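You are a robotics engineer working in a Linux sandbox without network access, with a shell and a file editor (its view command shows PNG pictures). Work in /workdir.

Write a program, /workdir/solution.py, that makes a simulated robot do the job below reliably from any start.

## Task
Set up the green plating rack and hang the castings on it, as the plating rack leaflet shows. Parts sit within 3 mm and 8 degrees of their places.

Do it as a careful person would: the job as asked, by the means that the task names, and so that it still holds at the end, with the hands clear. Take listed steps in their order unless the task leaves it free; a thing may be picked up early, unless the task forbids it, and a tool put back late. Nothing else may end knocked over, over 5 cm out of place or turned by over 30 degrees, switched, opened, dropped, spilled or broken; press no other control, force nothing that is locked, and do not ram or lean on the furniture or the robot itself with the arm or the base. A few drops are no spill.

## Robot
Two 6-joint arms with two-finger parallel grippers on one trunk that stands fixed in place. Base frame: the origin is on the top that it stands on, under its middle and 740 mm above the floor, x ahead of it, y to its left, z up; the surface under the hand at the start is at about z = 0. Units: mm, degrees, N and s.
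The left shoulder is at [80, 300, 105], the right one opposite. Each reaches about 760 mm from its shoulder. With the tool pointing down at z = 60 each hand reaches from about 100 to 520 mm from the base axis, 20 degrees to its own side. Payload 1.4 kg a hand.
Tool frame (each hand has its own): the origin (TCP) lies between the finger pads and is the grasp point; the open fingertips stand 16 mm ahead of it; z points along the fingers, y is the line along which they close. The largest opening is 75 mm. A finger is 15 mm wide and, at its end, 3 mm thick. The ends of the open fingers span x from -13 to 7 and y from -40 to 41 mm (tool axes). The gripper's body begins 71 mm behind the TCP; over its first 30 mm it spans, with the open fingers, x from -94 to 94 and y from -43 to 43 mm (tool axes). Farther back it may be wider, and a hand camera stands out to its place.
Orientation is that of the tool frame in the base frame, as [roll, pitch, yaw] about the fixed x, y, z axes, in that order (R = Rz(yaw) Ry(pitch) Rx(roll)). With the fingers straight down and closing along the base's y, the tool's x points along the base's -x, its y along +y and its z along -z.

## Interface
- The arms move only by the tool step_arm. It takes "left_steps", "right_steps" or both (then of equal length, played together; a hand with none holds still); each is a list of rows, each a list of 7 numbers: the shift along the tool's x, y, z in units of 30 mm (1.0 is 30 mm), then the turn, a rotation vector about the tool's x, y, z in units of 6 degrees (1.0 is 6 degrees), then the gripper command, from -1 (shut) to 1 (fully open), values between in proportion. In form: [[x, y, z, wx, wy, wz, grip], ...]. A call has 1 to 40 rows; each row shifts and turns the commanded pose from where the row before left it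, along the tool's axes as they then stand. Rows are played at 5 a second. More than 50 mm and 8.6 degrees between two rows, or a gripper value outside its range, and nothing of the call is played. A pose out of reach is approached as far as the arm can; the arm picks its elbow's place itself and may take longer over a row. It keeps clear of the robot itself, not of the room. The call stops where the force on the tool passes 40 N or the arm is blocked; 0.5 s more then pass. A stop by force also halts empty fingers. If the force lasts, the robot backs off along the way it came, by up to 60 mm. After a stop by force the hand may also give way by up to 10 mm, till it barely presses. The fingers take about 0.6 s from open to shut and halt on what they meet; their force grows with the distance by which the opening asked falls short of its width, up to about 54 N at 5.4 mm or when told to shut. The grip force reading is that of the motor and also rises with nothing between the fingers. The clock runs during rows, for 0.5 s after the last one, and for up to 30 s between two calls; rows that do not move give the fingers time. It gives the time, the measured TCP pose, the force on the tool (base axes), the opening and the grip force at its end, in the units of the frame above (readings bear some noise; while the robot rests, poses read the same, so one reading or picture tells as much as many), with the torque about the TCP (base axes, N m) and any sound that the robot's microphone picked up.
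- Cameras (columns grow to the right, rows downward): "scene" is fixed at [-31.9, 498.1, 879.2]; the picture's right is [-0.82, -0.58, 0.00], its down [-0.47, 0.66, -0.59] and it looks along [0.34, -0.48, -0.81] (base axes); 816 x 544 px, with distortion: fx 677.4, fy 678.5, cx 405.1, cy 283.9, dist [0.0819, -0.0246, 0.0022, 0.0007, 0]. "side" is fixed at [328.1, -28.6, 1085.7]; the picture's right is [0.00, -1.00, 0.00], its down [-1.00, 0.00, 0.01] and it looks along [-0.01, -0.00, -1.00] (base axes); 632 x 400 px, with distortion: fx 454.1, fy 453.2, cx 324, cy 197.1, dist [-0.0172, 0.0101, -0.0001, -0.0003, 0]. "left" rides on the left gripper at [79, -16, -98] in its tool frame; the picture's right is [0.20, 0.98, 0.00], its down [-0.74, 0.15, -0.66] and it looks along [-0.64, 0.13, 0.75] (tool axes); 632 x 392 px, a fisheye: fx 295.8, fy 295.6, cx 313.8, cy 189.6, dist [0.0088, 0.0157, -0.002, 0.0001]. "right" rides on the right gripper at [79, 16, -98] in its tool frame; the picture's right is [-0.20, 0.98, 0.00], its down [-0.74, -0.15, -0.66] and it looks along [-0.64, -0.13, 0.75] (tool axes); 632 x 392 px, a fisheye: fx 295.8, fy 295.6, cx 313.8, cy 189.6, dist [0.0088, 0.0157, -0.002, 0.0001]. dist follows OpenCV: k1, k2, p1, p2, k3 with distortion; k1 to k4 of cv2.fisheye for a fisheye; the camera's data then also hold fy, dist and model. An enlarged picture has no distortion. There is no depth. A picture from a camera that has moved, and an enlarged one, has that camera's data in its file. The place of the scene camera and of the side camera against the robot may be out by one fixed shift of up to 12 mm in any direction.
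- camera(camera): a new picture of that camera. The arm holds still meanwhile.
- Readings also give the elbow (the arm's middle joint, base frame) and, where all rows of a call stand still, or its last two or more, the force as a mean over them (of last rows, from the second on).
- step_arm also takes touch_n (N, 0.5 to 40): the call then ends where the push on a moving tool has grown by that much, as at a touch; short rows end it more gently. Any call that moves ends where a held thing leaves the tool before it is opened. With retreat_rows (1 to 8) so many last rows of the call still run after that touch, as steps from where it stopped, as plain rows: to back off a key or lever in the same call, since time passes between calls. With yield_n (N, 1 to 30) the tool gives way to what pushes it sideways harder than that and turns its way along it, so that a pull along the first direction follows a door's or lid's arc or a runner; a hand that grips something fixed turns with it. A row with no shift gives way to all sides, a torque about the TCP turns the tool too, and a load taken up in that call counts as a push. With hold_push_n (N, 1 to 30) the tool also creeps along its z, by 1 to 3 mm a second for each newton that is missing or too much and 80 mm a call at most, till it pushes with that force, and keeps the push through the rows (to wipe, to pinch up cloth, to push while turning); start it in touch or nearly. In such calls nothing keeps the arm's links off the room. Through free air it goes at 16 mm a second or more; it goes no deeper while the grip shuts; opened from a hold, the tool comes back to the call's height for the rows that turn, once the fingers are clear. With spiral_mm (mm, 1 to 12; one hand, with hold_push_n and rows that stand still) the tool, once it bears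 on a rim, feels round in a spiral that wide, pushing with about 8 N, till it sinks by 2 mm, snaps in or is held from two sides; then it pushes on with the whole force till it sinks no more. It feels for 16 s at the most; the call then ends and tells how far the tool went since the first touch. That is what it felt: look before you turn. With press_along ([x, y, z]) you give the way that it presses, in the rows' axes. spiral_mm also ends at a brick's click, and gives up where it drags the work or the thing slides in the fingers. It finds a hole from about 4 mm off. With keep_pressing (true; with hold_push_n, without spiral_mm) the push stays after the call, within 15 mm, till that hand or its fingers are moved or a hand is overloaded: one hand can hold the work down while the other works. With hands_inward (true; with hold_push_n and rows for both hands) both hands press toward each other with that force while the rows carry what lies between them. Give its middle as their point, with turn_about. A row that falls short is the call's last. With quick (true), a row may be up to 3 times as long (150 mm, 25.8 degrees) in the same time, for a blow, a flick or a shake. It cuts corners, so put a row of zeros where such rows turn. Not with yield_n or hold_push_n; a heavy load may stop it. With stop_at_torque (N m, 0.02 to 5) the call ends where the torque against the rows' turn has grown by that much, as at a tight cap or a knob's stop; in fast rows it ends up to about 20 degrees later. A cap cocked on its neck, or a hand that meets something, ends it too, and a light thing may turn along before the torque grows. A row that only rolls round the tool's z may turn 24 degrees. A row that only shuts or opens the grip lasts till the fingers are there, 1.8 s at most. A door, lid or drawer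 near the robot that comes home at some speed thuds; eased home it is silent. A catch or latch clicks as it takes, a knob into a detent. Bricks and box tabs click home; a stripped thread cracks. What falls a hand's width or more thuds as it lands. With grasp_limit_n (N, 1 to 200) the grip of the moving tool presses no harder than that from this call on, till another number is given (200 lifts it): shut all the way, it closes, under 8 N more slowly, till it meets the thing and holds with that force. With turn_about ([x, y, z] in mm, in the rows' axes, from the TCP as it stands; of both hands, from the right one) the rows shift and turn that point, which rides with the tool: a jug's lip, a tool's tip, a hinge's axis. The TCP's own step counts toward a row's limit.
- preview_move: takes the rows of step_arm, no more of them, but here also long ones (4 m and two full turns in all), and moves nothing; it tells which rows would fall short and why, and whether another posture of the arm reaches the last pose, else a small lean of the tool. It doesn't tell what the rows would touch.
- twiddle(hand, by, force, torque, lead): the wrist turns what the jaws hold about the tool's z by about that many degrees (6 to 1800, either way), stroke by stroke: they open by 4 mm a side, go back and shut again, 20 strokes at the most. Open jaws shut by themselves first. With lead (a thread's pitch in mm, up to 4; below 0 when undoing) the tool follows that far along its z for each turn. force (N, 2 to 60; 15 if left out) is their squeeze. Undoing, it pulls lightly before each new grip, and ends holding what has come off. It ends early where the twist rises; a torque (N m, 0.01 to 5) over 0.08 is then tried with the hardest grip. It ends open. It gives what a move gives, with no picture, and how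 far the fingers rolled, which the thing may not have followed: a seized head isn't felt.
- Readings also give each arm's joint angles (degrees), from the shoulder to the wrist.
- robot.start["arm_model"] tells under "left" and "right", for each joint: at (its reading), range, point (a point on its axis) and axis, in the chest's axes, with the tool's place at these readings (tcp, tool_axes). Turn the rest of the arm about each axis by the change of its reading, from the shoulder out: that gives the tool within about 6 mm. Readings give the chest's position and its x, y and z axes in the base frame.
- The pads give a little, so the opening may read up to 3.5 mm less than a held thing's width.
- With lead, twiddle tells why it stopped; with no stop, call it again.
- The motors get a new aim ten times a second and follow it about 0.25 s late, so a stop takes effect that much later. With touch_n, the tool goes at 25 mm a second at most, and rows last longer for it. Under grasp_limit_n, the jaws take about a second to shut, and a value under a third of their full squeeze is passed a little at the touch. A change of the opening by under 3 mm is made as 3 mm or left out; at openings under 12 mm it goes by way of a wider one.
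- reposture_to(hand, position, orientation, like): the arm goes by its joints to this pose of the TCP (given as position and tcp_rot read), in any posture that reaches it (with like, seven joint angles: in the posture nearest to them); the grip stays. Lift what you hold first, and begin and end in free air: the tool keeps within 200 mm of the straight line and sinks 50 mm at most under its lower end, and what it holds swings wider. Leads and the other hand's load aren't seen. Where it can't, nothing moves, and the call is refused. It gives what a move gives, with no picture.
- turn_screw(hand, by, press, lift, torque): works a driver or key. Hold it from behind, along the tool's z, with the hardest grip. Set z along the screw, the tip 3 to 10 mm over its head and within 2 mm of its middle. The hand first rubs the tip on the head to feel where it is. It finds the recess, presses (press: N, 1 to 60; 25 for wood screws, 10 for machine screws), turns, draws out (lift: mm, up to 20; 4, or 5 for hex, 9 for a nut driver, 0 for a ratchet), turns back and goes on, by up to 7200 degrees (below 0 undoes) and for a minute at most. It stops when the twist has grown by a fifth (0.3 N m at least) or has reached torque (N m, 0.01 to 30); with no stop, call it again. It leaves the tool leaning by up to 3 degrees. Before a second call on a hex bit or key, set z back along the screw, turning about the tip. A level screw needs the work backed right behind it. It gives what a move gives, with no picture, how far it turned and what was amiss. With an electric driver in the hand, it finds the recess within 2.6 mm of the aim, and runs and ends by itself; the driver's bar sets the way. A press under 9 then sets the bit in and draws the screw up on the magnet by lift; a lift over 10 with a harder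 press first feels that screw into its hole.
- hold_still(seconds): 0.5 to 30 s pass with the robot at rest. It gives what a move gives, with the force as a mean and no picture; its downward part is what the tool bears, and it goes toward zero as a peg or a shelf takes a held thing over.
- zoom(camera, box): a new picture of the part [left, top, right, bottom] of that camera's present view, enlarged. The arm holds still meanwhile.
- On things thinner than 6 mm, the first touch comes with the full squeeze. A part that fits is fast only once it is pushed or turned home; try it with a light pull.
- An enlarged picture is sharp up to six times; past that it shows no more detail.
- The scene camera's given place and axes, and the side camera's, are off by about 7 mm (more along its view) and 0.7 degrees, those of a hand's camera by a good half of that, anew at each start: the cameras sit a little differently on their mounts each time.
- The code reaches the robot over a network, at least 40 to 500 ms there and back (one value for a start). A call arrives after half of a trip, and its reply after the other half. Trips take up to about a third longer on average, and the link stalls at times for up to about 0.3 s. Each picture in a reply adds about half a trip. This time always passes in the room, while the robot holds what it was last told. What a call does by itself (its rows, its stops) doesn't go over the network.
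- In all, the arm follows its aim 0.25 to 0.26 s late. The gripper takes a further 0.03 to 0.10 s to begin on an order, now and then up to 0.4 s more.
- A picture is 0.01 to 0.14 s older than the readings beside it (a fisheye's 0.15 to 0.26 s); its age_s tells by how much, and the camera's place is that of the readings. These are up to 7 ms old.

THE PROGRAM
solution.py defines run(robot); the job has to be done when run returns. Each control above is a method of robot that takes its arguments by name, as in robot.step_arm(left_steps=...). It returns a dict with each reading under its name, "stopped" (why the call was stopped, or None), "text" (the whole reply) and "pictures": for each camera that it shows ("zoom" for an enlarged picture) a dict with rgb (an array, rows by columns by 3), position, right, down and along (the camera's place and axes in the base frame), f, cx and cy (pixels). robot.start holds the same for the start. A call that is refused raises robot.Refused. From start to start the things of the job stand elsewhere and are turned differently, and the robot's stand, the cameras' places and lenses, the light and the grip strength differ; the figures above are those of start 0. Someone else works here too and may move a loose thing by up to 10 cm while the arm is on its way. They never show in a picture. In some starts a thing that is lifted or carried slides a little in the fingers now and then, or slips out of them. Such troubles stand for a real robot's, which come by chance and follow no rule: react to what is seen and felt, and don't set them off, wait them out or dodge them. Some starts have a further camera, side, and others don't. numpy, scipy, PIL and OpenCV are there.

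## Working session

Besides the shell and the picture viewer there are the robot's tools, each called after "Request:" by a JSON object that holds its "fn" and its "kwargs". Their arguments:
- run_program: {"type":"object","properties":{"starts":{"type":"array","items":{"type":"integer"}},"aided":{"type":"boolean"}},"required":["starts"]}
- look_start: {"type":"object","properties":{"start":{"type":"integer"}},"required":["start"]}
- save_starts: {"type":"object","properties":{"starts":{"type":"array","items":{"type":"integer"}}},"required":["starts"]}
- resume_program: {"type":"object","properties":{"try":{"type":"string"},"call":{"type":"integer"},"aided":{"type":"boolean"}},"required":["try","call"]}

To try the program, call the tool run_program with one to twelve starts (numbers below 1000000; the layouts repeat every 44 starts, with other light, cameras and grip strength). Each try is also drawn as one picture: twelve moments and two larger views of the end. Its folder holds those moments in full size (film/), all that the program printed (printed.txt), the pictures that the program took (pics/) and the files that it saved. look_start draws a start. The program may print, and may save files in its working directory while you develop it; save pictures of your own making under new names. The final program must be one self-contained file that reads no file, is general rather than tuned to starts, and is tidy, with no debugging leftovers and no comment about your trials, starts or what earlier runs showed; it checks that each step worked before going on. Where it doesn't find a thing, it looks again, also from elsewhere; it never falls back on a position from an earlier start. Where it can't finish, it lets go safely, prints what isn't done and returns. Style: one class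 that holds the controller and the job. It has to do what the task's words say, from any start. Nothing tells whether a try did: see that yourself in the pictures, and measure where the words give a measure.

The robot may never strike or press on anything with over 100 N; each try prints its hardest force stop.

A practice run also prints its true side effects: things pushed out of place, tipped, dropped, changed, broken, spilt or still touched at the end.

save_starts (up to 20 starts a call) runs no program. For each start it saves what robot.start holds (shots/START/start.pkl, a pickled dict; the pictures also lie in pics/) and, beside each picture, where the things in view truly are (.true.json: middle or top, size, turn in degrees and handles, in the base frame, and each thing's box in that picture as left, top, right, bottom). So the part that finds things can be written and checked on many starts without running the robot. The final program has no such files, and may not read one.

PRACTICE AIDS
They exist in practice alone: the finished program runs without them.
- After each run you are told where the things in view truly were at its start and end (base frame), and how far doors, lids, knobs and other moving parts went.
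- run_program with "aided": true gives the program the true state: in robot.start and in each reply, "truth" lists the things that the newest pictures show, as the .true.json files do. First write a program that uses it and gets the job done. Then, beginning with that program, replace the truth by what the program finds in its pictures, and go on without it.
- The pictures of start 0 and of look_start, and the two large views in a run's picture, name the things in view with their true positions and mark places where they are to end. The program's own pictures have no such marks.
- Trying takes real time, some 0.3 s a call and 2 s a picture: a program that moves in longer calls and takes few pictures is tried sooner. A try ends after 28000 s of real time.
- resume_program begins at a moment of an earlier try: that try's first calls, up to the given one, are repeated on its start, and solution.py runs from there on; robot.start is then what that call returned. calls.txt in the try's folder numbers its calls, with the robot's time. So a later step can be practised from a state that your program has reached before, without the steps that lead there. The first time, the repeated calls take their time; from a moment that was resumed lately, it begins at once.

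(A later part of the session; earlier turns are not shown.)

```bash
cd /workdir && cat > a39.py <<'E'
from v import *
for r in sys.argv[1:]:
    D=load(r);j=job(D);place=j.rack.pose
    print(r,{k:v[:3,3].round() for k,v in j.fixed.items()},j.walls.round(2).tolist())
    rays=np.vstack([np.linspace(c[:3,3],apply(place,s.pose[:3,3]),40) for c in j.fixed.values() for s in j.seats])
    for arm in j.arms:
        o=j.other(arm);o.q=PARKED+[o.side*20,0,0,0,0,0];others=j.robot_balls([o]);out=[]
        for lean in (0,1):
            for sw in range(-105,106,15):
                q=PARKED+[sw,30*lean,-40*lean,0,0,0];b=j.body_balls(arm,q,j.tool_pose(arm,q),0,0)
                h=(cdist(rays,b[:,:3])<b[:,3]+20).reshape(len(rays)//40,-1).any(1);g=j.gaps_at(arm,q,others,True)
                out.append('%d%s:%d/%d(%d)'%(sw,'L'*lean,h.sum(),g.min(),g.argmin()))
        print(arm.name,' '.join(out))
E
python3 a39.py 40.4; python3 - <<'E'
import sys;sys.path.insert(0,'/workdir')
from v import *
D=load('40.4');j=job(D)
W=[i for i,o in enumerate(D['obs']) if o['name']=='scene' and 505<o['call']<512][:1]
show([over(getview(D,W[0]),[],800),cv2.resize(mapim(j),None,fx=1,fy=1)],2)
E
```

```text
40.4 {'scene': array([-144.,  600.,  792.]), 'side': array([ 212.,  -81., 1067.])} [[-0.06, -1.0, -400.82], [0.95, -0.32, -661.55], [1.0, -0.0, -684.0], [0.45, -0.89, -627.89], [-0.0, -1.0, -428.0], [1.0, 0.1, -706.13]]
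left -105:12/16(0) -90:10/16(0) -75:11/16(0) -60:10/16(0) -45:15/16(0) -30:16/16(0) -15:16/16(0) 0:17/16(0) 15:16/16(0) 30:16/8(3) 45:16/-36(3) 60:16/-32(3) 75:15/8(3) 90:12/16(0) 105:11/16(0) -105L:2/-13(4) -90L:5/16(0) -75L:6/16(0) -60L:17/16(0) -45L:26/16(0) -30L:19/16(0) -15L:17/11(22) 0L:17/16(0) 15L:17/16(0) 30L:16/-32(3) 45L:16/-62(3) 60L:16/-48(3) 75L:16/-5(3) 90L:14/16(0) 105L:10/16(0)
right -105:0/-191(1) -90:0/-195(1) -75:0/-183(1) -60:0/-156(1) -45:0/-116(1) -30:0/-66(1) -15:0/-9(1) 0:0/16(0) 15:0/-4(1) 30:0/-25(1) 45:0/-43(1) 60:0/-56(1) 75:0/-64(1) 90:0/-66(1) 105:0/-61(1) -105L:0/-313(1) -90L:0/-319(1) -75L:0/-301(1) -60L:0/-260(1) -45L:0/-199(1) -30L:0/-121(1) -15L:0/-33(1) 0L:0/13(3) 15L:0/16(0) 30L:0/16(0) 45L:3/16(0) 60L:8/16(0) 75L:0/16(0) 90L:0/16(0) 105L:0/-16(4)
```

View /workdir/m.png

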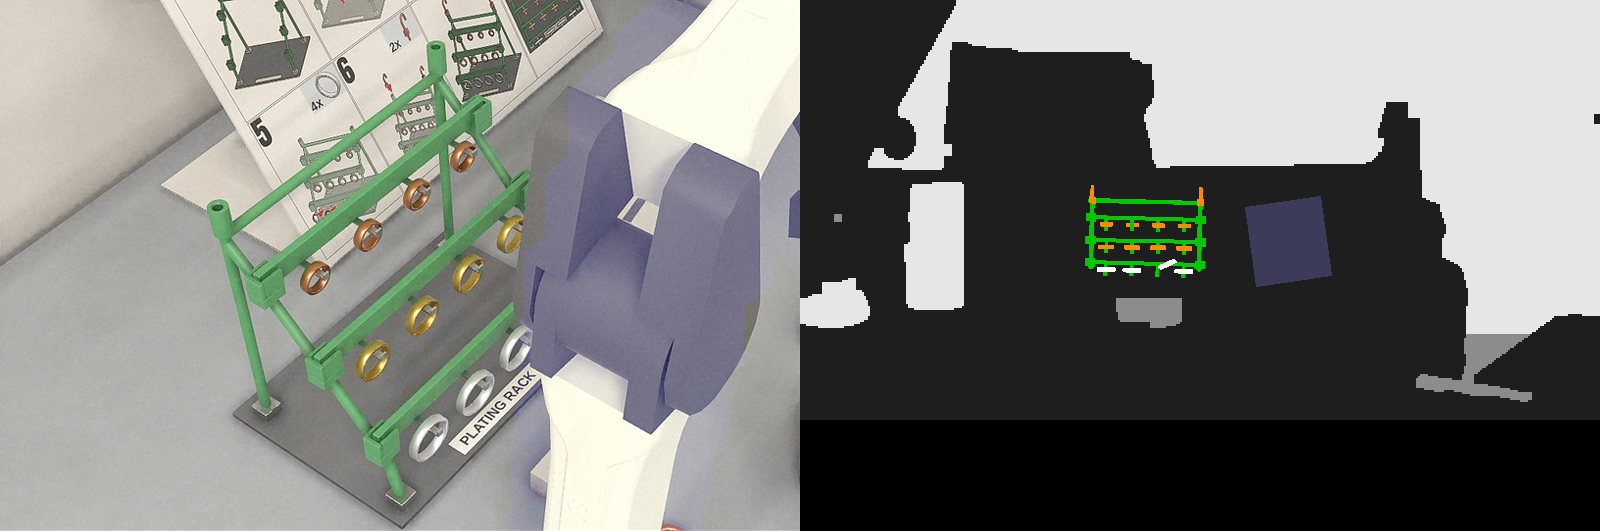

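```bash
cd /workdir && ./w.sh 40.23 405 870 150 | grep -E "\] -> |PRINT|seat_part|seen|before|BLOCKED" | head -50; python3 - <<'E'
from v import *
D=load('40.23');j=job(D);arm=j.arms[1];B=arm.bumps;arm.bumps=[]
for q in B:
    F=chain(-1,q);hand,own=j.body_balls(arm,q,F[-1],75,-5),np.vstack([link_balls(F)[:10],MAST[:4],FEET]);d=cdist(hand[:,:3],own[:,:3])-hand[:,3:]-own[:,3];a,b=np.unravel_index(d.argmin(),d.shape)
    print(q.round(),F[-1][:3,3].round(),'gap %.0f'%d.min(),'hand',apply(inv(F[-1]),hand[a,:3]).round(),'own',b,own[b].round())
arm.body_room=12;arm.held=None
j.things=[t for t in j.things if t.kind!='large hoop']
for s in j.seats:
    if s.kind=='large hoop':
        print(s.pose[:3,3])
        for a in j.arms:
            for g in GRASPS[s.kind]:
                r=j.best_seating(a,s,g)
                if r: w=j.way_in(s.kind,r.tool,True)[0];q=j.solve(a,w);print('  ',a.name,180-twist(g.pose)[4].round(),round(r.cost,1),q.round(),'body',round(j.body_gap(a,q)),r.tool[:3,2].round(2),r.tool[:3,0].round(2))
E
```

```text
[407] -> right [279 -443 23.] grasp [-7 0 9 0 141 .] via False 9.8
[413] settle 0 [.3 .2 -.1 .1 -.1 -.2] -> [.3 .2 -.1 .1 -.1 -.2] F [.3, .7, 1.9]
[415] seat_part right large hoop
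[420] settle 0 [-1.3 0 .4 .2 .3 .] -> [-1.3 0 .4 .2 .3 .] F [-2.7, .9, -1.6]
[423] seen True [-2.8 -4 11.1] TRUE [-3.9 -5.3 11.4 0 18.]
[423] settle 0 [-.8 0 -1.1 -.1 .1 -.1] -> [-.8 0 -1.1 -.1 .1 -.1] F [-2.8, -.1, -1.7]
[426] seen True [1.8 -3.7 7.8] TRUE [.1 -4.3 7.4 0 18.]
[427] settle 1 [2.1 -.2 1.6 .1 -.3 -.1] -> [.2 -.4 -.6 .4 .2 -.7] F [2.2, 1.1, 1.0]
[428] settle 0 [0 -.4 -.2 0 -.1 -.2] -> [0 -.4 -.2 0 -.1 -.2] F [-.2, -1.3, 1.2]
[428] before [0 -.4 -.2 0 -.1 -.2] TRUE [-1.9 -4.3 2.4 0 18.]
[432] -> right [319 -444 23.] grasp [0 -5 27 -110 110 30.] via (array([260., -120., 18.]), 0) 20.1
[439] settle 1 [-1.5 .1 1.2 -.1 -.1 -.2] -> [-.7 -1.3 -.8 -.3 .6 .3] F [-1.0, 1.8, -.2]
[444] settle 0 [-1.2 -.3 -.8 -.1 .3 -.] -> [-1.2 -.3 -.8 -.1 .3 -.] F [1.1, -.8, 1.4]
[449] -> right [260 -120 18.] grasp [-8 0 8 0 135 .] via False 17.1
[456] settle 1 [.3 -1 -1.3 .1 0 -.1] -> [-1 1.4 -.5 -.2 -.3 .3] F [1.2, -.6, 1.3]
[458] seat_part right large hoop
[460] !! seat_part the right arm stopped: a row fell short
[460] PRINT the right arm stopped: a row fell short 
[464] settle 0 [-.6 .6 -.2 .2 0 .] -> [-.6 .6 -.2 .2 0 .] F [.6, -1.1, 1.8]
[480] -> right [262 -81 18.] grasp [-6 0 10 0 148 .] via False 35.0
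[486] settle 0 [-.2 -.1 -.3 -.1 -.2 .2] -> [-.2 -.1 -.3 -.1 -.2 .2] F [.0, .1, 1.6]
[488] seat_part right large hoop
[489] !! seat_part the right arm stopped: a row fell short
[489] PRINT the right arm stopped: a row fell short 
[494] settle 0 [0 -.3 -.7 -.2 0 -.1] -> [0 -.3 -.7 -.2 0 -.1] F [.3, -1.4, 1.6]
[510] -> right [261 -81 18.] grasp [-8 0 8 0 135 .] via (array([260., -40., 18.]), 30) 38.5
[517] settle 0 [-1.1 -.2 -.4 0 -.2 .1] -> [-1.1 -.2 -.4 0 -.2 .1] F [.2, -.7, 2.1]
[521] settle 0 [.2 -.7 -2 -.1 .2 .1] -> [.2 -.7 -2 -.1 .2 .1] F [-1.0, -.4, 1.2]
[526] -> right [262 -39 18.] grasp [-6 0 10 0 148 .] via False 35.8
[532] settle 0 [0 .3 -.2 0 .2 .1] -> [0 .3 -.2 0 .2 .1] F [.6, .9, 2.0]
[534] seat_part right large hoop
[535] !! seat_part the right arm stopped: a row fell short
[535] PRINT the right arm stopped: a row fell short 
[539] settle 0 [-.5 1.2 .5 0 -.1 .2] -> [-.5 1.2 .5 0 -.1 .2] F [.8, .1, 2.0]
[558] -> right [260 4 18.] grasp [-8 0 8 0 135 .] via False 38.7
[564] settle 0 [-.1 .4 -.2 -.1 -.2 -.1] -> [-.1 .4 -.2 -.1 -.2 -.1] F [-.4, .0, 2.6]
[566] seat_part right large hoop
[568] !! seat_part the right arm stopped: a row fell short
[568] PRINT the right arm stopped: a row fell short 
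[572] PRINT the right arm stopped: stopped in row 15 (right hand): the held thing left the tool 
[650] -> right [359 -444 23.] grasp [0 -5 27 -110 110 30.] via (array([260., -120., 18.]), 90) 43.7
[658] settle 0 [.3 -.2 .2 .1 .2 .2] -> [.3 -.2 .2 .1 .2 .2] F [-1.4, -.1, .7]
[663] settle 0 [-1.3 .4 .5 -.2 .2 .1] -> [-1.3 .4 .5 -.2 .2 .1] F [1.3, -.1, 2.1]
[668] -> right [261 -119 18.] grasp [3 0 11 0 -165 .] via False 39.6
[674] settle 0 [-.7 -.1 -.5 -.1 -.3 .] -> [-.7 -.1 -.5 -.1 -.3 .] F [-.3, .1, 2.3]
[676] seat_part right large hoop
[681] settle 0 [.9 -.1 -1 -.2 0 .3] -> [.9 -.1 -1 -.2 0 .3] F [-1.8, 1.5, -.6]
[684] !! seat_part the large hoop has shifted in the right hand
[684] PRINT the large hoop has shifted in the right hand 
[685] settle 0 [0 -.3 -1.1 -.2 -.1 .] -> [0 -.3 -1.1 -.2 -.1 .] F [.7, -.8, -.4]
[-62.   7. 136.  66. -66. -55.] [ 248. -363.   68.] gap -10 hand [  88.   18. -108.] own 2 [  69. -318.  105.   50.]
[  1. -40. 141.  42.   7.  -5.] [ 270. -320.  100.] gap -13 hand [  88.   18. -108.] own 2 [  80. -300.  105.   50.]
[  1. -41. 141.  40.   6.  -6.] [ 277. -318.  106.] gap -8 hand [  88.   18. -108.] own 2 [  80. -300.  105.   50.]
[-63.   7. 136.  66. -66. -56.] [ 247. -363.   67.] gap -11 hand [  88.   18. -108.] own 2 [  69. -318.  105.   50.]
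[-62.   5. 135.  66. -66. -55.] [ 249. -364.   72.] gap -10 hand [  88.   18. -108.] own 2 [  69. -318.  105.   50.]
[-73.4   78.    48.56]
   left 45.0 15.5 [-75.  35.  77.  37. -37. -71.] body 22 [ 0.7  -0.24 -0.67] [-0.71 -0.2  -0.67]
   left 39.0 40.1 [-69.  23. 126. -37. -17. -80.] body 45 [ 0.61 -0.71 -0.35] [-0.79 -0.54 -0.29]
   left 54.0 11.0 [-79.  53.  47.  65. -51. -71.] body 0 [ 0.81 -0.02 -0.59] [-0.59  0.02 -0.81]
   left 345.0 12.1 [-70.  23. 125. -32.   4.  99.] body 84 [ 0.23 -0.87 -0.44] [0.97 0.2  0.12]
   left 62.0 14.6 [-79.  30. 122. -41. -50. -82.] body 0 [ 0.87 -0.44 -0.21] [-0.49 -0.77 -0.4 ]
   left 70.0 33.6 [-82.  33. 102.  -5. -63. -75.] body -11 [ 0.93 -0.23 -0.28] [-0.36 -0.54 -0.76]
   left 80.0 14.3 [-84.  38. 109. -35. -73. -77.] body 2 [ 0.98 -0.17 -0.1 ] [-0.2  -0.79 -0.58]
   right 45.0 5.8 [ 39. -46. 152.  30.  22.  36.] body 33 [ 0.71  0.09 -0.7 ] [-0.7   0.13 -0.7 ]
   right 39.0 6.1 [ 25. -47. 151.  30.   4.  31.] body 40 [ 0.64  0.22 -0.74] [-0.77  0.22 -0.6 ]
   right 32.0 26.6 [ 30. -35. 143.  37.   9.  31.] body 49 [ 0.53  0.12 -0.84] [-0.85  0.11 -0.52]
   right 54.0 5.0 [ 54. -44. 154.  29.  42.  40.] body 22 [ 0.81 -0.02 -0.59] [-0.59  0.02 -0.81]
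   right 62.0 7.6 [ 66. -38. 156.  29.  57.  44.] body 11 [ 0.88 -0.1  -0.46] [-0.47 -0.12 -0.87]
[-73.4  -78.    48.56]
   right 45.0 13.6 [-62.   8. 137.  67. -67. -55.] body -16 [ 0.73  0.61 -0.32] [-0.69  0.65 -0.32]
   right 39.0 31.2 [ -8. -50. 150.  37.   3. -11.] body -31 [ 0.63 -0.14 -0.77] [-0.78 -0.08 -0.62]
   right 32.0 30.3 [ -6. -41. 145.  41.   5.  -9.] body -25 [ 0.53 -0.15 -0.84] [-0.85 -0.06 -0.52]
   right 54.0 30.1 [-29. -65. 160.  32. -22. -17.] body -24 [ 0.81 -0.02 -0.59] [-0.59  0.02 -0.81]
   right 345.0 28.8 [-61.  16. 132.  85. -40. 107.] body 18 [ 0.28  0.85 -0.44] [ 0.96 -0.26  0.12]
   right 62.0 30.8 [-48. -68. 164.  32. -44. -21.] body -22 [ 0.88  0.05 -0.46] [-0.47  0.15 -0.87]
[-73.4   26.    48.56]
   left 45.0 10.5 [-76.  40.  73.  29. -35. -74.] body 13 [ 0.7  -0.34 -0.63] [-0.72 -0.3  -0.63]
   left 39.0 11.2 [-75.  50.  51.  51. -31. -72.] body 11 [ 0.62 -0.26 -0.74] [-0.78 -0.17 -0.6 ]
   left 54.0 11.4 [-79.  48.  59.  41. -48. -74.] body -1 [ 0.8  -0.21 -0.56] [-0.59 -0.23 -0.77]
   left 345.0 11.8 [-76.  52.  47.  60.  -9. 104.] body 42 [ 0.25 -0.31 -0.92] [0.97 0.05 0.25]
   left 62.0 34.7 [-82.  43.  76.  21. -55. -75.] body -9 [ 0.88 -0.24 -0.42] [-0.48 -0.39 -0.79]
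   right 45.0 5.6 [ 30. -50. 152.  35.  22.  23.] body 9 [ 0.71 -0.02 -0.71] [-0.71  0.02 -0.71]
   right 39.0 5.2 [ 27. -44. 148.  38.  17.  22.] body 10 [ 0.63 -0.02 -0.78] [-0.78  0.02 -0.63]
   right 32.0 25.6 [ 23. -37. 143.  41.  13.  20.] body 15 [ 0.53 -0.02 -0.85] [-0.85  0.03 -0.53]
   right 54.0 28.5 [ 47. -52. 157.  33.  41.  27.] body -7 [ 0.81 -0.12 -0.58] [-0.59 -0.11 -0.8 ]
   right 62.0 31.6 [ 47. -69. 165.  30.  41.  27.] body -16 [ 0.88 -0.03 -0.47] [-0.47  0.01 -0.88]
[-73.4  -26.    48.56]
   right 45.0 29.2 [  4. -57. 154.  35.   4.   3.] body -27 [ 0.71 -0.02 -0.71] [-0.71  0.02 -0.71]
   right 39.0 28.7 [  3. -50. 150.  38.   3.   3.] body -27 [ 0.63 -0.02 -0.78] [-0.78  0.02 -0.63]
   right 32.0 28.7 [  3. -41. 145.  42.   2.   3.] body -20 [ 0.53 -0.02 -0.85] [-0.85  0.03 -0.53]
   right 54.0 29.9 [  5. -70. 161.  33.   5.   4.] body -22 [ 0.81 -0.02 -0.59] [-0.59  0.02 -0.81]
```

```bash
cd /workdir && cat > e1.py <<'E'
from ed import *
rep("""            high = THREADING.get(kind)
            shifts = [(-42, 0, high + 5), (-21, 0, high), (-2, 0, high)] if high else [(-8, 0, 33), (0, 0, 26)]
""","""            high, camera = THREADING.get(kind), apply(tool, [88, 0, -108])
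            far = np.clip(norm(abs(camera) - [80, 300, 105]) - 95, 21, 42)  # close to a shoulder it comes from above
            shifts = [(-far, 0, high + 68 - 1.5 * far), (-21, 0, high), (-2, 0, high)] if high else [(-8, 0, 33), (0, 0, 26)]
""")
rep("""for angles in path[[0, -1]])
            cost += max(0, 9 - spare) / 3 + max(0, 65 - path[0, 2]) / 8 + max(0, cramped + 20) / 8
""","""for angles in path[[0, 2, -1] if on_rack else [0, -1]])
            cost += max(0, 9 - spare) / 3 + max(0, 65 - path[0, 2]) / 8 + max(0, cramped + 20) / 8 + max(0, cramped - 12) / 2
""")
rep("for swing in range(-105, 106, 15) for lean in (0, 1)]","for swing in range(-105, 106, 15) for lean in range(3)]")
rep("""        if not found or abs((found.pose - thing.pose)[:3, 3]).max() > doubt * (2 + 4 * found.score) \\
                or first and is_bar and not (bar_ends_show(view, found.pose, hidden)
                                             and prong_tips_show(view, found.pose, hidden) > -.7):
            return False
""","""        if not found or abs((found.pose - thing.pose)[:3, 3]).max() > doubt * (2 + 4 * found.score):
            return False
        if first and is_bar and not (bar_ends_show(view, found.pose, hidden) and prong_tips_show(view, found.pose, hidden) > -.7):
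            return False
        if first and shape.colour == 'silver' and found.count * found.score < .28 * outline_length(view, shape, found.pose):
            return False
""")
span("    def review_seat(self, seat, views):","    def turn_hook(",'''    def review_seat(self, seat, views):
        """Measures a seat's part.  Gives it if it may be gone though thought there, or be there though thought lost."""
        thing = seat.thing or Bag(kind=seat.kind, pose=self.rack.pose @ seat.pose, seat=seat, on_rack=seat.pose, lead=1.)
        found = self.remeasure(thing, views)
        before, thing.lead = thing.lead, found.score - (.55 if SHAPES[seat.kind].colour == 'silver' else .3)
        if thing.lead > min(0, seat.attempts / 20 - .2):
            thing.on_rack = inv(self.rack.pose) @ found.pose
        if thing.lead > .35:
            self.note_seated(thing)
        doubtful = thing.lead < min(0, before - .1) and found.count > 40 if seat.thing else thing.lead > -.2
        return doubtful and thing

    def look_closer(self, thing):
        """Lets a hand's camera decide whether a part is in its seat."""
        seat, measured = thing.seat, thing.on_rack
        thing.pose, lead, thing.lead = self.rack.pose @ measured, thing.lead, 1.
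        choice = self.best_hold(thing)
        self.make_way(choice.arm, choice.tool)
        self.travel(choice.arm, self.solve(choice.arm, self.way_in(seat.kind, choice.tool, True)[0]),
                    choice.grasp.width + SPARE_OPENING[False])
        self.sight_rack(choice.arm)
        self.note_seated(thing)
        if not self.sight_at_rack(choice.arm, thing):
            print(f'a {seat.kind} is not in its seat')
            self.forget(thing)
        elif seat.kind in RADIUS and self.seat_miss(seat)[1] < 8:
            thing.on_rack = measured
        thing.lead = lead

    def review(self):
        """Measures all that is on the rack with the fixed cameras, which see best how far along its prong a casting is."""
        self.uncover(self.rack.pose)
        views = [view for name in self.fixed if (view := self.gauged_view(name))]
        doubtful = [self.review_seat(seat, views) for seat in self.seats if seat.thing or seat.attempts and self.missing(seat.kind)]
        for thing in filter(None, doubtful):
            unlikely = thing.lead < -.2
            if not self.attempt(self.look_closer, thing) and unlikely:
                self.forget(thing)
        if not self.seated('large hoop'):
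            self.backdrops = {view.name: view for view in views}
        self.carry_along()

''')
span("    def take_hold(self, seat):","    def shift_casting(",'''    def best_hold(self, thing):
        """The best arm, grasp and tool pose for a part that is on the rack."""
        ways = TURNING_GRASPS if thing.kind == 'hook' else GRASPS[thing.kind]
        choice = cheapest([Bag(arm=arm, grasp=grasp, tool=reach.tool, cost=grasp.cost + reach.cost)
                           for arm, grasp in itertools.product(self.arms, ways)
                           if (reach := self.best_reach(arm, thing.kind, thing.pose, grasp, True, thing))])
        if not choice:
            raise Setback(f'no room to get at the {thing.kind} on the rack')
        return choice

    def take_hold(self, seat):
        """Closes the handier hand on a part that is on the rack, and gives that arm."""
        choice = self.best_hold(seat.thing)
        self.pick(choice.arm, seat.thing, choice.grasp)
        return choice.arm

''')
rep("""        self.things.append(Bag(kind=kind, pose=pose, seat=None, on_rack=None))
""","""        self.things.append(Bag(kind=kind, pose=pose, seat=None, on_rack=None, lead=1.))

    def note_seated(self, thing):
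        self.things += [thing] * (not thing.seat.thing)
        thing.seat.thing = thing
""")
rep("""        self.daring = 0.
        plan = not self.in_doubt""","""        if self.in_doubt and seat.attempts > 1 and self.missing(seat.kind):  # what was lost may have come to rest in the seat
            self.review()
            if seat.thing:
                return
        self.daring = 0.
        plan = not self.in_doubt""")
rep("""        for seat in self.seats:
            if not self.is_done(seat, (3, 8)):""","""            self.uncover(self.rack.pose)
        for seat in self.seats:
            if not self.is_done(seat, (3, 8)):""")
E
python3 e1.py && python3 chk.py; grep -n "GOOD_SCORE =" src/p2.py; sed -i 's/for lean in (0,1):/for lean in (1,2):/' a39.py; python3 a39.py 40.4 40.9 | grep -v "^right" | cut -c1-900; cat > x.py <<'E'
from v import *
# false positives / true positives of the hand check; share of outline in silver picks
for r in ('40.4','40.9','40.6','30.21','30.24','33.3'):
    D=load(r);out=[];sh2=[]
    for n,f in enumerate(D['fits']):
        if f['kind']=='large hoop' and f['who']=='sight_at_rack' and len(out)<4:
            f,v,h,sh=fitview(D,n)
            for dy in (52,-52):
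                P=f['guess']@frame(y=dy)
                g=[fit(v,sh,P,spread(w),h|grown(paint(v,sh.hulls,f['pose']),2)) for w in ([1.5]*3+[.15]*3,[1.5]*3+[1,1,6],[5]*3+[1,1,6])]
                out.append('%.2f/n%d'%(max(x.score for x in g),g[0].count))
        if f['kind']=='large hoop' and f['who']=='sight_part':
            f,v,h,sh=fitview(D,n);sh2.append(round(float(f['count']*f['score']/outline_length(v,sh,f['pose'])),2))
    print(r,out,sh2)
E
python3 x.py
```

```text
undefined set() unused set()
{'setback'} unused {'_'}
8:GOOD_SCORE = {'green': .5, 'copper': .42, 'gold': .45, 'silver': .42}
40.4 {'scene': array([-144.,  600.,  792.]), 'side': array([ 212.,  -81., 1067.])} [[-0.06, -1.0, -400.82], [0.95, -0.32, -661.55], [1.0, -0.0, -684.0], [0.45, -0.89, -627.89], [-0.0, -1.0, -428.0], [1.0, 0.1, -706.13]]
left -105L:2/-13(4) -90L:5/16(0) -75L:6/16(0) -60L:17/16(0) -45L:26/16(0) -30L:19/16(0) -15L:17/11(22) 0L:17/16(0) 15L:17/16(0) 30L:16/-32(3) 45L:16/-62(3) 60L:16/-48(3) 75L:16/-5(3) 90L:14/16(0) 105L:10/16(0) -105LL:0/-25(4) -90LL:0/-10(4) -75LL:1/16(0) -60LL:16/16(0) -45LL:26/-1(23) -30LL:19/-27(3) -15LL:16/16(0) 0LL:10/16(0) 15LL:4/16(0) 30LL:3/-32(3) 45LL:0/-60(3) 60LL:0/-32(3) 75LL:0/-49(3) 90LL:0/16(0) 105LL:0/16(0)
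40.9 {'scene': array([-253.,  516.,  910.]), 'side': array([ -23., -247., 1078.])} [[0.11, -0.99, -485.46], [-0.0, -1.0, -432.0]]
left -105L:7/-15(4) -90L:9/16(0) -75L:17/16(0) -60L:29/16(0) -45L:25/16(0) -30L:18/16(0) -15L:16/16(0) 0L:13/16(0) 15L:10/16(0) 30L:8/-36(3) 45L:5/-63(3) 60L:4/-37(3) 75L:3/-6(3) 90L:2/16(0) 105L:3/16(0) -105LL:0/-22(4) -90LL:0/-4(4) -75LL:12/16(0) -60LL:23/16(0) -45LL:24/16(0) -30LL:17/2(3) -15LL:11/16(0) 0LL:4/16(0) 15LL:1/3(3) 30LL:0/-53(3) 45LL:0/-59(3) 60LL:0/-40(3) 75LL:0/-37(3) 90LL:0/16(0) 105LL:0/16(0)
40.4 ['0.21/n164', '0.08/n191', '0.08/n198', '0.50/n170'] [0.51, 0.31, 0.5, 0.28, 0.75, 0.57, 0.47, 0.53, 0.52, 0.1, 0.59, 0.16, 0.13, 0.18, 0.11, 0.16, 0.11, 0.28, 0.03, 0.08, 0.14, 0.45]
40.9 ['0.28/n174', '0.26/n165', '0.20/n195', '0.47/n176'] [0.26, 0.32, 0.23, 0.5, 0.3, 0.61, 0.6, 0.49, 0.49]
40.6 ['0.20/n184', '0.13/n181', '0.12/n201', '0.53/n152'] [0.42, 0.4, 0.51, 0.35, 0.54, 0.41, 0.67, 0.55]
30.21 ['0.29/n179', '0.21/n179', '0.12/n195', '0.45/n171'] [0.45, 0.37, 0.6, 0.36, 0.63, 0.42, 0.59, 0.59]
30.24 ['0.24/n176', '0.20/n182', '0.06/n198', '0.66/n153'] [0.51, 0.14, 0.16, 0.51, 0.47, 0.57, 0.41, 0.63, 0.64, 0.65, 0.56, 0.8, 0.81]
33.3 ['0.24/n191', '0.15/n203', '0.16/n186', '0.46/n145'] [0.52, 0.41, 0.53, 0.41, 0.78, 0.83, 0.65, 0.56, 0.66, 0.72]
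```

```bash
cd /workdir && cat > x.py <<'E'
from v import *
ims=[]
for r in ('40.4','30.24'):
    D=load(r);k=0
    for n,f in enumerate(D['fits']):
        if f['kind']=='large hoop' and f['who']=='sight_at_rack':
            k+=1
            if k!=2: continue
            f,v,h,sh=fitview(D,n);P=f['guess']@frame(y=-52);h=h|grown(paint(v,sh.hulls,f['pose']),2)
            g=[fit(v,sh,P,spread(w),h) for w in ([1.5]*3+[.15]*3,[1.5]*3+[1,1,6],[5]*3+[1,1,6])]
            b=max(g,key=lambda x:x.score);print([round(x.score,2) for x in g],stands_out(v,sh,b.pose,h));ims.append(over(v,[(sh,b.pose)],300,hidden=h));ims.append(over(v,[(sh,b.pose)],300,crop=False,hidden=h))
show(ims)
for r in ('40.4','40.9','40.6','30.21','30.24','33.3','30.22','30.26','30.28'):
    D=load(r);o=[];c=[]
    for n,f in enumerate(D['fits']):
        if f['kind']=='large hoop' and f['who'] in('sight_at_rack','sight_part'):
            f,v,h,sh=fitview(D,n)
            if f['who']=='sight_part': c.append(round(f['count']/outline_length(v,sh,f['pose']),2))
            else: o.append('%.2f%s'%(f['score'],'+' if stands_out(v,sh,f['pose'],h) else '-'))
    print(r,o,sorted(c)[:8])
E
python3 x.py
```

```text
[np.float64(0.21), np.float64(0.22), np.float64(0.5)] False
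[np.float64(0.42), np.float64(0.44), np.float64(0.66)] False
40.4 ['0.81+', '0.89+', '0.85+', '0.81+', '0.80+'] [0.12, 0.19, 0.2, 0.22, 0.23, 0.24, 0.25, 0.34]
40.9 ['0.79+', '0.81+', '0.84+', '0.90+', '0.51+', '0.60+', '0.75+', '0.80+'] [0.39, 0.4, 0.52, 0.54, 0.76, 0.78, 0.82, 0.83]
40.6 ['0.75+', '0.86+', '0.89+', '0.92+'] [0.49, 0.56, 0.63, 0.64, 0.66, 0.75, 0.76, 0.86]
30.21 ['0.90+', '0.86+', '0.82+', '0.86+'] [0.48, 0.49, 0.55, 0.69, 0.71, 0.72, 0.72, 0.74]
30.24 ['0.88+', '0.86+', '0.88+', '0.88+'] [0.29, 0.29, 0.59, 0.62, 0.63, 0.71, 0.72, 0.73]
33.3 ['0.79+', '0.84+', '0.48-', '0.60-', '0.90+'] [0.53, 0.55, 0.66, 0.69, 0.74, 0.75, 0.97, 0.98]
30.22 ['0.89+', '0.85+', '0.90+', '0.92+', '0.86+'] [0.47, 0.48, 0.55, 0.68, 0.71, 0.71, 0.71, 0.75]
30.26 ['0.50+', '0.71+', '0.76-', '0.86+', '0.90+', '0.58+'] [0.36, 0.41, 0.49, 0.69, 0.73, 0.8, 0.81, 0.9]
30.28 ['0.72+', '0.86+', '0.88+', '0.86+', '0.76+'] [0.47, 0.55, 0.69, 0.69, 0.7, 0.71, 0.74, 0.77]
```

View /workdir/m.png

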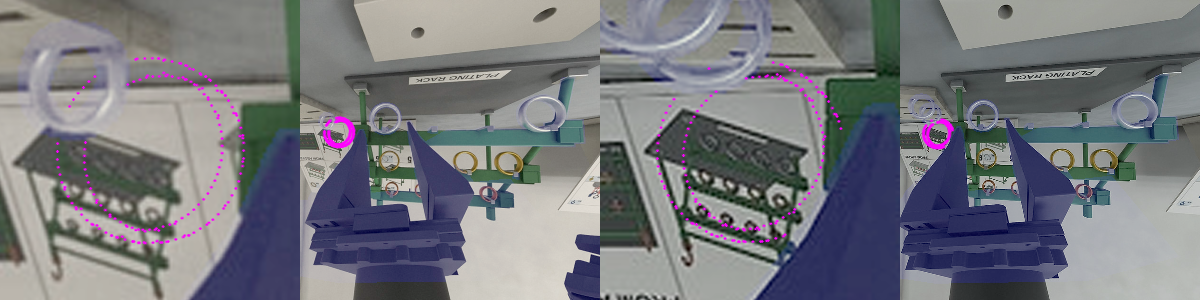

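```bash
cd /workdir && cat > e1.py <<'E'
from ed import *
rep("found.count * found.score < .28 * outline_length","found.count < .27 * outline_length")
rep("'shift_casting','review')","'shift_casting','review','look_closer')")
E
python3 e1.py; sed -i 's/take_out|/take_out|look_closer|/' sm.sh; grep -n "review\|on_rack=" fake.py | head; timeout 550 ./fk.sh 23 4 0 11; ./mk.sh
```

```text
25:    def review(s): s.uncover(s.rack.pose)
4
23 [381, -273, -1] ok 158s T b x2, slow r, T r, T l x3, large hoop does not go into its seat, no clear way for right arm, 
2390 solution.py
```

Request:
{"fn": "run_program", "kwargs": {"starts": [23,4,1,2], "aided": true}}

```text
start 23: the program ran to its end; ended at 3157 s after 1332 calls; force stops 0; side effects: rack hook is still touched; picture: runs/041_start23/film.png
truly, at the start (base frame, mm): plating rack frame middle [381.0, -273.0, 108.0], turned -91.0 degrees; pronged bar middle [406.0, -105.0, 9.0], turned -6.0 degrees; pronged bar middle [367.0, -44.0, 9.0], turned -1.0 degrees; pronged bar middle [363.0, 7.0, 9.0], turned 1.0 degrees; cast ring middle [224.0, -527.0, 12.0], turned -130.0 degrees; cast ring middle [113.0, -431.0, 12.0], turned -35.0 degrees; cast ring middle [444.0, -576.0, 12.0], turned 123.0 degrees; cast ring middle [137.0, -508.0, 12.0], turned -118.0 degrees; cast medium hoop middle [290.0, -497.0, 20.0], turned -90.0 degrees; cast medium hoop middle [330.0, -497.0, 20.0], turned -90.0 degrees; cast medium hoop middle [370.0, -497.0, 20.0], turned -90.0 degrees; cast medium hoop middle [410.0, -497.0, 20.0], turned -90.0 degrees; cast large hoop middle [290.0, -441.0, 23.0], turned -90.0 degrees; cast large hoop middle [330.0, -441.0, 23.0], turned -90.0 degrees; cast large hoop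 middle [370.0, -441.0, 23.0], turned -90.0 degrees; cast large hoop middle [410.0, -441.0, 23.0], turned -90.0 degrees
truly, at the end (base frame, mm): plating rack frame middle [381.0, -274.0, 108.0], turned -91.0 degrees; pronged bar middle [399.0, -275.0, 171.0], turned -91.0 degrees; pronged bar middle [309.0, -272.0, 71.0], turned -91.0 degrees; pronged bar middle [354.0, -273.0, 121.0], turned -91.0 degrees; cast ring middle [398.0, -249.0, 155.0], turned -91.0 degrees; cast ring middle [397.0, -301.0, 155.0], turned 90.0 degrees; cast ring middle [498.0, -548.0, 11.0], turned 97.0 degrees; cast ring middle [398.0, -197.0, 155.0], turned -91.0 degrees; cast medium hoop middle [353.0, -195.0, 101.0], turned -90.0 degrees; cast medium hoop middle [353.0, -247.0, 101.0], turned -91.0 degrees; cast medium hoop middle [351.0, -299.0, 101.0], turned -91.0 degrees; cast medium hoop middle [351.0, -351.0, 101.0], turned -92.0 degrees; cast large hoop middle [304.0, -194.0, 48.0], turned -88.0 degrees; cast large hoop middle [308.0, -350.0, 48.0], turned -84.0 degrees; cast large hoop middle [308.0, -246.0, 49.0], turned 127.0 degrees; cast large hoop middle [307.0, -297.0, 49.0], turned -95.0 degrees
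                                              ^^^^^^^^^^^^^^^^^^^^^^^^
KeyError: 'enough'

b0.7/0 b0.4/1 b1.3/1 r1.4/1 r1.1/1 r0.9/1 r- m0.5/1 m0.5/1 m1.3/1 m1.2/2 l1.5/1 l2.2/1 l1.6/1 l1.0/1 h- h-

start 4: the program ran to its end; ended at 1403 s after 621 calls; force stops 0; side effects: none; picture: runs/041_start4/film.png
truly, at the start (base frame, mm): plating rack frame middle [329.0, 105.0, 108.0], turned -91.0 degrees; pronged bar middle [286.0, 298.0, 9.0], turned -6.0 degrees; pronged bar middle [280.0, 427.0, 9.0], turned -4.0 degrees; pronged bar middle [277.0, 367.0, 9.0], turned 1.0 degrees; cast ring middle [430.0, -181.0, 12.0], turned 131.0 degrees; cast ring middle [206.0, -34.0, 12.0], turned -60.0 degrees; cast ring middle [230.0, -253.0, 12.0], turned 158.0 degrees; cast ring middle [425.0, -46.0, 12.0], turned 8.0 degrees; cast medium hoop middle [255.0, -191.0, 20.0], turned -83.0 degrees; cast medium hoop middle [295.0, -186.0, 20.0], turned -83.0 degrees; cast medium hoop middle [335.0, -180.0, 20.0], turned -83.0 degrees; cast medium hoop middle [374.0, -175.0, 20.0], turned -83.0 degrees; cast large hoop middle [248.0, -135.0, 23.0], turned -83.0 degrees; cast large hoop middle [288.0, -130.0, 23.0], turned -83.0 degrees; cast large hoop middle [327.0, -125.0, 23.0], turned -83.0 degrees; cast large hoop middle [367.0, -120.0, 23.0], turned -83.0 degrees
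truly, at the end (base frame, mm): plating rack frame middle [329.0, 105.0, 108.0], turned -91.0 degrees; pronged bar middle [348.0, 105.0, 171.0], turned -91.0 degrees; pronged bar middle [303.0, 106.0, 121.0], turned -91.0 degrees; pronged bar middle [258.0, 107.0, 71.0], turned -91.0 degrees; cast ring middle [345.0, 131.0, 155.0], turned 92.0 degrees; cast ring middle [348.0, 183.0, 155.0], turned -91.0 degrees; cast ring middle [344.0, 27.0, 155.0], turned -92.0 degrees; cast ring middle [346.0, 79.0, 155.0], turned -91.0 degrees; cast medium hoop middle [301.0, 80.0, 101.0], turned 89.0 degrees; cast medium hoop middle [299.0, 28.0, 101.0], turned 89.0 degrees; cast medium hoop middle [301.0, 184.0, 101.0], turned -90.0 degrees; cast medium hoop middle [300.0, 132.0, 101.0], turned -92.0 degrees; cast large hoop middle [255.0, 81.0, 49.0], turned -90.0 degrees; cast large hoop middle [257.0, 185.0, 48.0], turned -90.0 degrees; cast large hoop middle [255.0, 30.0, 48.0], turned -92.0 degrees; cast large hoop middle [255.0, 134.0, 48.0], turned -91.0 degrees
b0.7/2 b0.2/1 b0.4/2 r0.4/2 r1.3/4 r1.1/1 r0.4/1 m1.7/1 m1.8/1 m1.2/2 m0.6/2 l1.0/2 l1.1/2 l1.4/2 l0.4/2 h1.5/3 h1.4/2

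start 1: the program ran to its end; ended at 1651 s after 679 calls; force stops 0; side effects: none; picture: runs/041_start1/film.png
truly, at the start (base frame, mm): plating rack frame middle [357.0, 56.0, 108.0], turned -92.0 degrees; pronged bar middle [350.0, 214.0, 9.0], turned 0.0 degrees; pronged bar middle [399.0, 303.0, 9.0], turned 11.0 degrees; pronged bar middle [416.0, 377.0, 9.0], turned 178.0 degrees; cast ring middle [161.0, 54.0, 12.0], turned -50.0 degrees; cast ring middle [223.0, -71.0, 12.0], turned -62.0 degrees; cast ring middle [167.0, -28.0, 12.0], turned 166.0 degrees; cast ring middle [92.0, -121.0, 12.0], turned -67.0 degrees; cast medium hoop middle [290.0, -227.0, 20.0], turned -91.0 degrees; cast medium hoop middle [330.0, -228.0, 20.0], turned -91.0 degrees; cast medium hoop middle [370.0, -229.0, 20.0], turned -91.0 degrees; cast medium hoop middle [410.0, -230.0, 20.0], turned -91.0 degrees; cast large hoop middle [292.0, -171.0, 23.0], turned -91.0 degrees; cast large hoop middle [332.0, -172.0, 23.0], turned -91.0 degrees; cast large hoop middle [372.0, -173.0, 23.0], turned -91.0 degrees; cast large hoop middle [412.0, -174.0, 23.0], turned -91.0 degrees
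truly, at the end (base frame, mm): plating rack frame middle [357.0, 56.0, 108.0], turned -92.0 degrees; pronged bar middle [331.0, 58.0, 121.0], turned -92.0 degrees; pronged bar middle [286.0, 59.0, 71.0], turned -92.0 degrees; pronged bar middle [376.0, 55.0, 171.0], turned -92.0 degrees; cast ring middle [373.0, -22.0, 155.0], turned 87.0 degrees; cast ring middle [373.0, 29.0, 155.0], turned -92.0 degrees; cast ring middle [377.0, 134.0, 155.0], turned -92.0 degrees; cast ring middle [374.0, 81.0, 155.0], turned 88.0 degrees; cast medium hoop middle [329.0, 84.0, 101.0], turned -92.0 degrees; cast medium hoop middle [331.0, 136.0, 101.0], turned -92.0 degrees; cast medium hoop middle [329.0, 32.0, 101.0], turned -92.0 degrees; cast medium hoop middle [328.0, -20.0, 101.0], turned -93.0 degrees; cast large hoop middle [286.0, 137.0, 48.0], turned -91.0 degrees; cast large hoop middle [283.0, -18.0, 48.0], turned -93.0 degrees; cast large hoop middle [285.0, 85.0, 48.0], turned -92.0 degrees; cast large hoop middle [284.0, 33.0, 48.0], turned -92.0 degrees
b0.7/0 b1.0/1 b0.8/2 r0.2/1 r0.6/1 r0.8/1 r1.4/0 m1.3/1 m1.3/1 m1.0/1 m1.2/1 l0.5/1 l1.7/1 l0.8/1 l1.2/1 h1.8/2 h1.6/3

start 2: the program ran to its end; ended at 1495 s after 630 calls; force stops 0; side effects: none; picture: runs/041_start2/film.png
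truly, at the start (base frame, mm): plating rack frame middle [364.0, 27.0, 108.0], turned -90.0 degrees; pronged bar middle [302.0, 200.0, 9.0], turned -2.0 degrees; pronged bar middle [324.0, 263.0, 9.0], turned -1.0 degrees; pronged bar middle [392.0, 356.0, 9.0], turned -14.0 degrees; cast ring middle [244.0, -49.0, 12.0], turned -162.0 degrees; cast ring middle [182.0, -226.0, 12.0], turned 60.0 degrees; cast ring middle [369.0, -308.0, 12.0], turned 91.0 degrees; cast ring middle [399.0, -319.0, 12.0], turned -92.0 degrees; cast medium hoop middle [275.0, -197.0, 20.0], turned -92.0 degrees; cast medium hoop middle [315.0, -198.0, 20.0], turned -92.0 degrees; cast medium hoop middle [355.0, -199.0, 20.0], turned -92.0 degrees; cast medium hoop middle [395.0, -200.0, 20.0], turned -92.0 degrees; cast large hoop middle [277.0, -141.0, 23.0], turned -92.0 degrees; cast large hoop middle [317.0, -142.0, 23.0], turned -92.0 degrees; cast large hoop middle [356.0, -143.0, 23.0], turned -92.0 degrees; cast large hoop middle [396.0, -144.0, 23.0], turned -92.0 degrees
truly, at the end (base frame, mm): plating rack frame middle [364.0, 27.0, 108.0], turned -90.0 degrees; pronged bar middle [293.0, 28.0, 71.0], turned -90.0 degrees; pronged bar middle [338.0, 28.0, 121.0], turned -90.0 degrees; pronged bar middle [383.0, 27.0, 171.0], turned -90.0 degrees; cast ring middle [381.0, 53.0, 155.0], turned -90.0 degrees; cast ring middle [381.0, -51.0, 155.0], turned -92.0 degrees; cast ring middle [382.0, 105.0, 155.0], turned 91.0 degrees; cast ring middle [382.0, 1.0, 155.0], turned -90.0 degrees; cast medium hoop middle [337.0, -50.0, 101.0], turned -89.0 degrees; cast medium hoop middle [336.0, 106.0, 102.0], turned -89.0 degrees; cast medium hoop middle [336.0, 54.0, 101.0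], turned -90.0 degrees; cast medium hoop middle [337.0, 2.0, 101.0], turned -90.0 degrees; cast large hoop middle [291.0, 105.0, 49.0], turned -88.0 degrees; cast large hoop middle [291.0, -50.0, 48.0], turned -91.0 degrees; cast large hoop middle [291.0, 54.0, 48.0], turned 92.0 degrees; cast large hoop middle [291.0, 2.0, 48.0], turned 93.0 degrees
b1.0/0 b1.3/1 b1.1/2 r1.3/1 r0.3/1 r1.1/0 r0.4/0 m1.2/1 m1.0/1 m1.2/1 m1.1/1 l1.3/2 l1.0/1 l1.3/2 l1.2/2 h1.8/4 h1.4/2
```

```bash
cd /workdir && cp -r src old/src_041 && ./sm.sh 41.23 110 5000; ./lg.sh 41.23 | grep "REVIEW large" | cut -c1-120; for s in 4 1 2; do ./sm.sh 41.$s 80 900; done
```

```text
[120] -> left [404 -98 9.] via (([260., -80., 3.]), 90) 40.5; [130] text ['stopped in row 13 (left hand): the held thing left the tool']; [165] -> right [401 -86 3.] via (([260., -120., 3.]), 90) 32.1; [180] TOUCH 2.3 [-.5 .5 -2.3 0 .1 .]; [198] out of reach of the left arm ; [206] TOUCH -1.1 [-1.7 1.2 1 -.4 -.5 .5]; [263] BLOCKED [.2 .2 -9.7 .9 .2 .2] T[0 -5.7 11.9 1]; [279] BLOCKED [-.2 -.6 9 -1.7 -.6 -.2] T[-1.1 1.3 9.9 0]; [291] BLOCKED [-.5 -1.5 9.3 -1.9 -.4 -.6] T[-1.1 1.3 9.9 0]; [295] out of reach of the left arm ; [302] TOUCH 1.9 [.4 -.9 -1.8 .4 -.1 .2]; [360] BLOCKED [-.2 1.3 8 -1.1 -.2 .1] T[-1.1 -2.7 38.9 1]; [374] BLOCKED [-.4 -2.3 8.7 -2 -.3 -.7] T[-.1 .3 9.9 1]; [393] BLOCKED [-2.7 -1.7 9.4 -1.2 -.4 -.7] T[-4.1 1.3 22.9 0]; [404] BLOCKED [1.6 1.1 -9.7 1 1.1 .3] T[1 -4.7 13.9 1]; [409] the bar does not go into its seat ; [415] TOUCH -.5 [-1.6 0 .5 -.1 -.3 .2]; [451] -> right [217 -80 3.] via (([170., -80., 3.]), -60) 25.9; [465] TOUCH 1.1 [-.1 .5 -1.1 -.1 -.1 .1]; [483] out of reach of the left arm ; [489] TOUCH -.5 [.3 .6 .4 0 0 -.1]; [615] -> right [104 -431 12.] via (([170., -160., 12.]), 180) 12.9; [629] TOUCH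 -.4 [.2 .3 .6 0 0 -.]; [657] -> right [430 -581 12.] via (([260., -160., 12.]), 150) 15.6; [666] text ['heard: thud', 'stopped in row 21 (right hand): the held thing left the tool']; [688] -> right [484 -552 12.] via (([485., -120., 12.]), 150) 22.9; [693] the ring is not where it was ; [704] -> right [484 -552 12.] via (([485., -120., 12.]), 150) 24.2; [707] the ring is not where it was ; [766] no ring can be taken ; [777] the ring is not where it was ; [787] -> right [484 -552 12.] via (([485., -120., 12.]), 0) 27.0; [790] the ring is not where it was ; [847] no ring can be taken ; [985] -> right [360 -445 22.] via (([260., -120., 18.]), 90) 21.6; [998] TOUCH 1.5 [-.6 -.3 -1.4 .1 -.4 -.2]; [1017] the large has shifted in the right hand ; [1025] TOUCH .3 [.7 1 -.1 .2 .2 -.5]; [1055] the large has shifted in the right hand ; [1063] TOUCH 2.7 [.2 0 -2.8 .1 0 .2]; [1181] BLOCKED [.3 -1.4 7.3 -1.3 -1.1 -.8]; [1189] BLOCKED [-.2 -1.8 7.4 -1.1 -1.2 -.3]; [1198] BLOCKED [.4 .4 6.1 -.6 -.9 -.5]; [1207] BLOCKED [-.6 .3 4.6 -.4 -.6 -1.3]; [1224] BLOCKED [1 -1 7 -.4 -1.2 -.9]; [1233] BLOCKED [-.5 -.2 5.5 -.6 -.7 -.7]; [1238] BLOCKED [-2 -1.3 7.3 -1 -.7 -1.]; [1247] BLOCKED [-.2 .3 5.2 -.7 -.8 -.9]; [1267] BLOCKED [-.1 .2 6 -.8 -1.1 -.7]; [1273] !! RACK MOVED [381.0, -274.0, 108.0] -91.0 0; [1273] BLOCKED [-1.9 -.6 7 -.8 -.6 -.8]; [1283] BLOCKED [-1.1 .7 5 -.7 -.5 -.7]; [1289] BLOCKED [.7 -1.5 7.7 -1.1 -1.2 -.2]; [1295] BLOCKED [-.5 -.2 -7.3 .5 .9 .2]; [1313] BLOCKED [.1 .7 5.4 -.7 -.7 -.9]; [1319] BLOCKED [0 -.1 7.3 -.6 -.7 -.5]; [1324] BLOCKED [-1 -.5 7.1 -.9 -.9 -.7]; [1330] BLOCKED [.2 .6 7.1 -.7 -.5 -.2]; [1332] the hook does not go into its seat ;  if D.bad>MAXBAD or sum(len(a.bumps) for a in s.arms)>4: raise KeyError('enough'); KeyError: 'enough'; 

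[1160] REVIEW large hoop [-1.2 .8 .4] 1 yaw 0 s1.45 TRUE [-2 -.3 -.6 2 23.]
[1160] REVIEW large hoop [1.8 1.3 .2] 1 yaw -0 s1.41 TRUE [1.7 .7 .4 7 67.]
[1160] REVIEW large hoop [1.6 .5 .1] 1 yaw 0 s1.14 TRUE [.9 -.3 .4 -30 95.]
[1160] REVIEW large hoop [.3 1 .] 1 yaw 0 s1.07 TRUE [-.2 .7 .4 0 6.]
[119] -> left [287 311 9.] via (([350., 320., 9.]), 60) 11.9; [132] TOUCH 1.2 [.9 -.4 -1 .1 .1 .]; [248] -> right [232 -252 12.] via (([260., -320., 12.]), 120) 7.8; [260] TOUCH .2 [.4 .4 -.1 0 0 .]; [542] turn_hook hook; [555] -> left [77 161 6.] via (([215., 280., 6.]), 150) 32.3; [570] TOUCH 1.5 [-.3 -.2 -1.5 .2 0 .3]; [601] turn_hook hook; 

[107] -> left [418 358 9.] via (([215., 240., 9.]), 0) 12.6; [122] TOUCH .6 [.2 -.1 -.6 .1 .1 -.2]; [266] shift_casting ring; [391] shift_casting medium; [548] turn_hook hook; [561] -> right [474 -113 6.] via (([260., -120., 6.]), -90) 38.2; [573] no clear way for the right arm ; [573] no clear way for the right arm ; [573] no clear way for the right arm ; [573] no clear way for the right arm ; [573] no clear way for the right arm ; [582] -> right [472 -112 6.] via (([260., -120., 6.]), -90) 19.7; [596] TOUCH -2.7 [-.2 -.8 2.7 -.2 -.3 .1]; [632] BLOCKED [.2 -.6 5.1 -.7 -.6 -.3]; [640] BLOCKED [0 -.9 6.9 -.8 -.8 -.4]; [647] BLOCKED [1.1 .1 5.2 -.6 -.5 .]; [659] turn_hook hook; 

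[109] the bar is not where it was ; [230] -> right [184 -228 12.] via (([170., -200., 12.]), 90) 11.1; [244] TOUCH -.7 [-.2 0 .6 0 -.1 .2]; [346] -> right [278 -201 20.] via (([215., -240., 15.]), -60) 10.7; [358] TOUCH 1.0 [-.2 .5 -1.2 -.3 -.1 -.1]; [414] -> right [321 -147 23.] via (([215., -80., 18.]), 120) 7.7; [426] TOUCH .5 [.4 -1 -.5 .1 .1 .1]; [480] -> right [401 -151 23.] via (([350., -320., 18.]), 0) 8.2; [494] TOUCH -1.1 [.1 -.6 1.1 .1 .2 .]; [524] -> left [105 -64 6.] via (([170., -80., 6.]), 90) 9.2; [536] TOUCH 6.2 [-1.2 -.6 -6.1 .1 0 -.]; [569] turn_hook hook; [611] turn_hook hook; 
```

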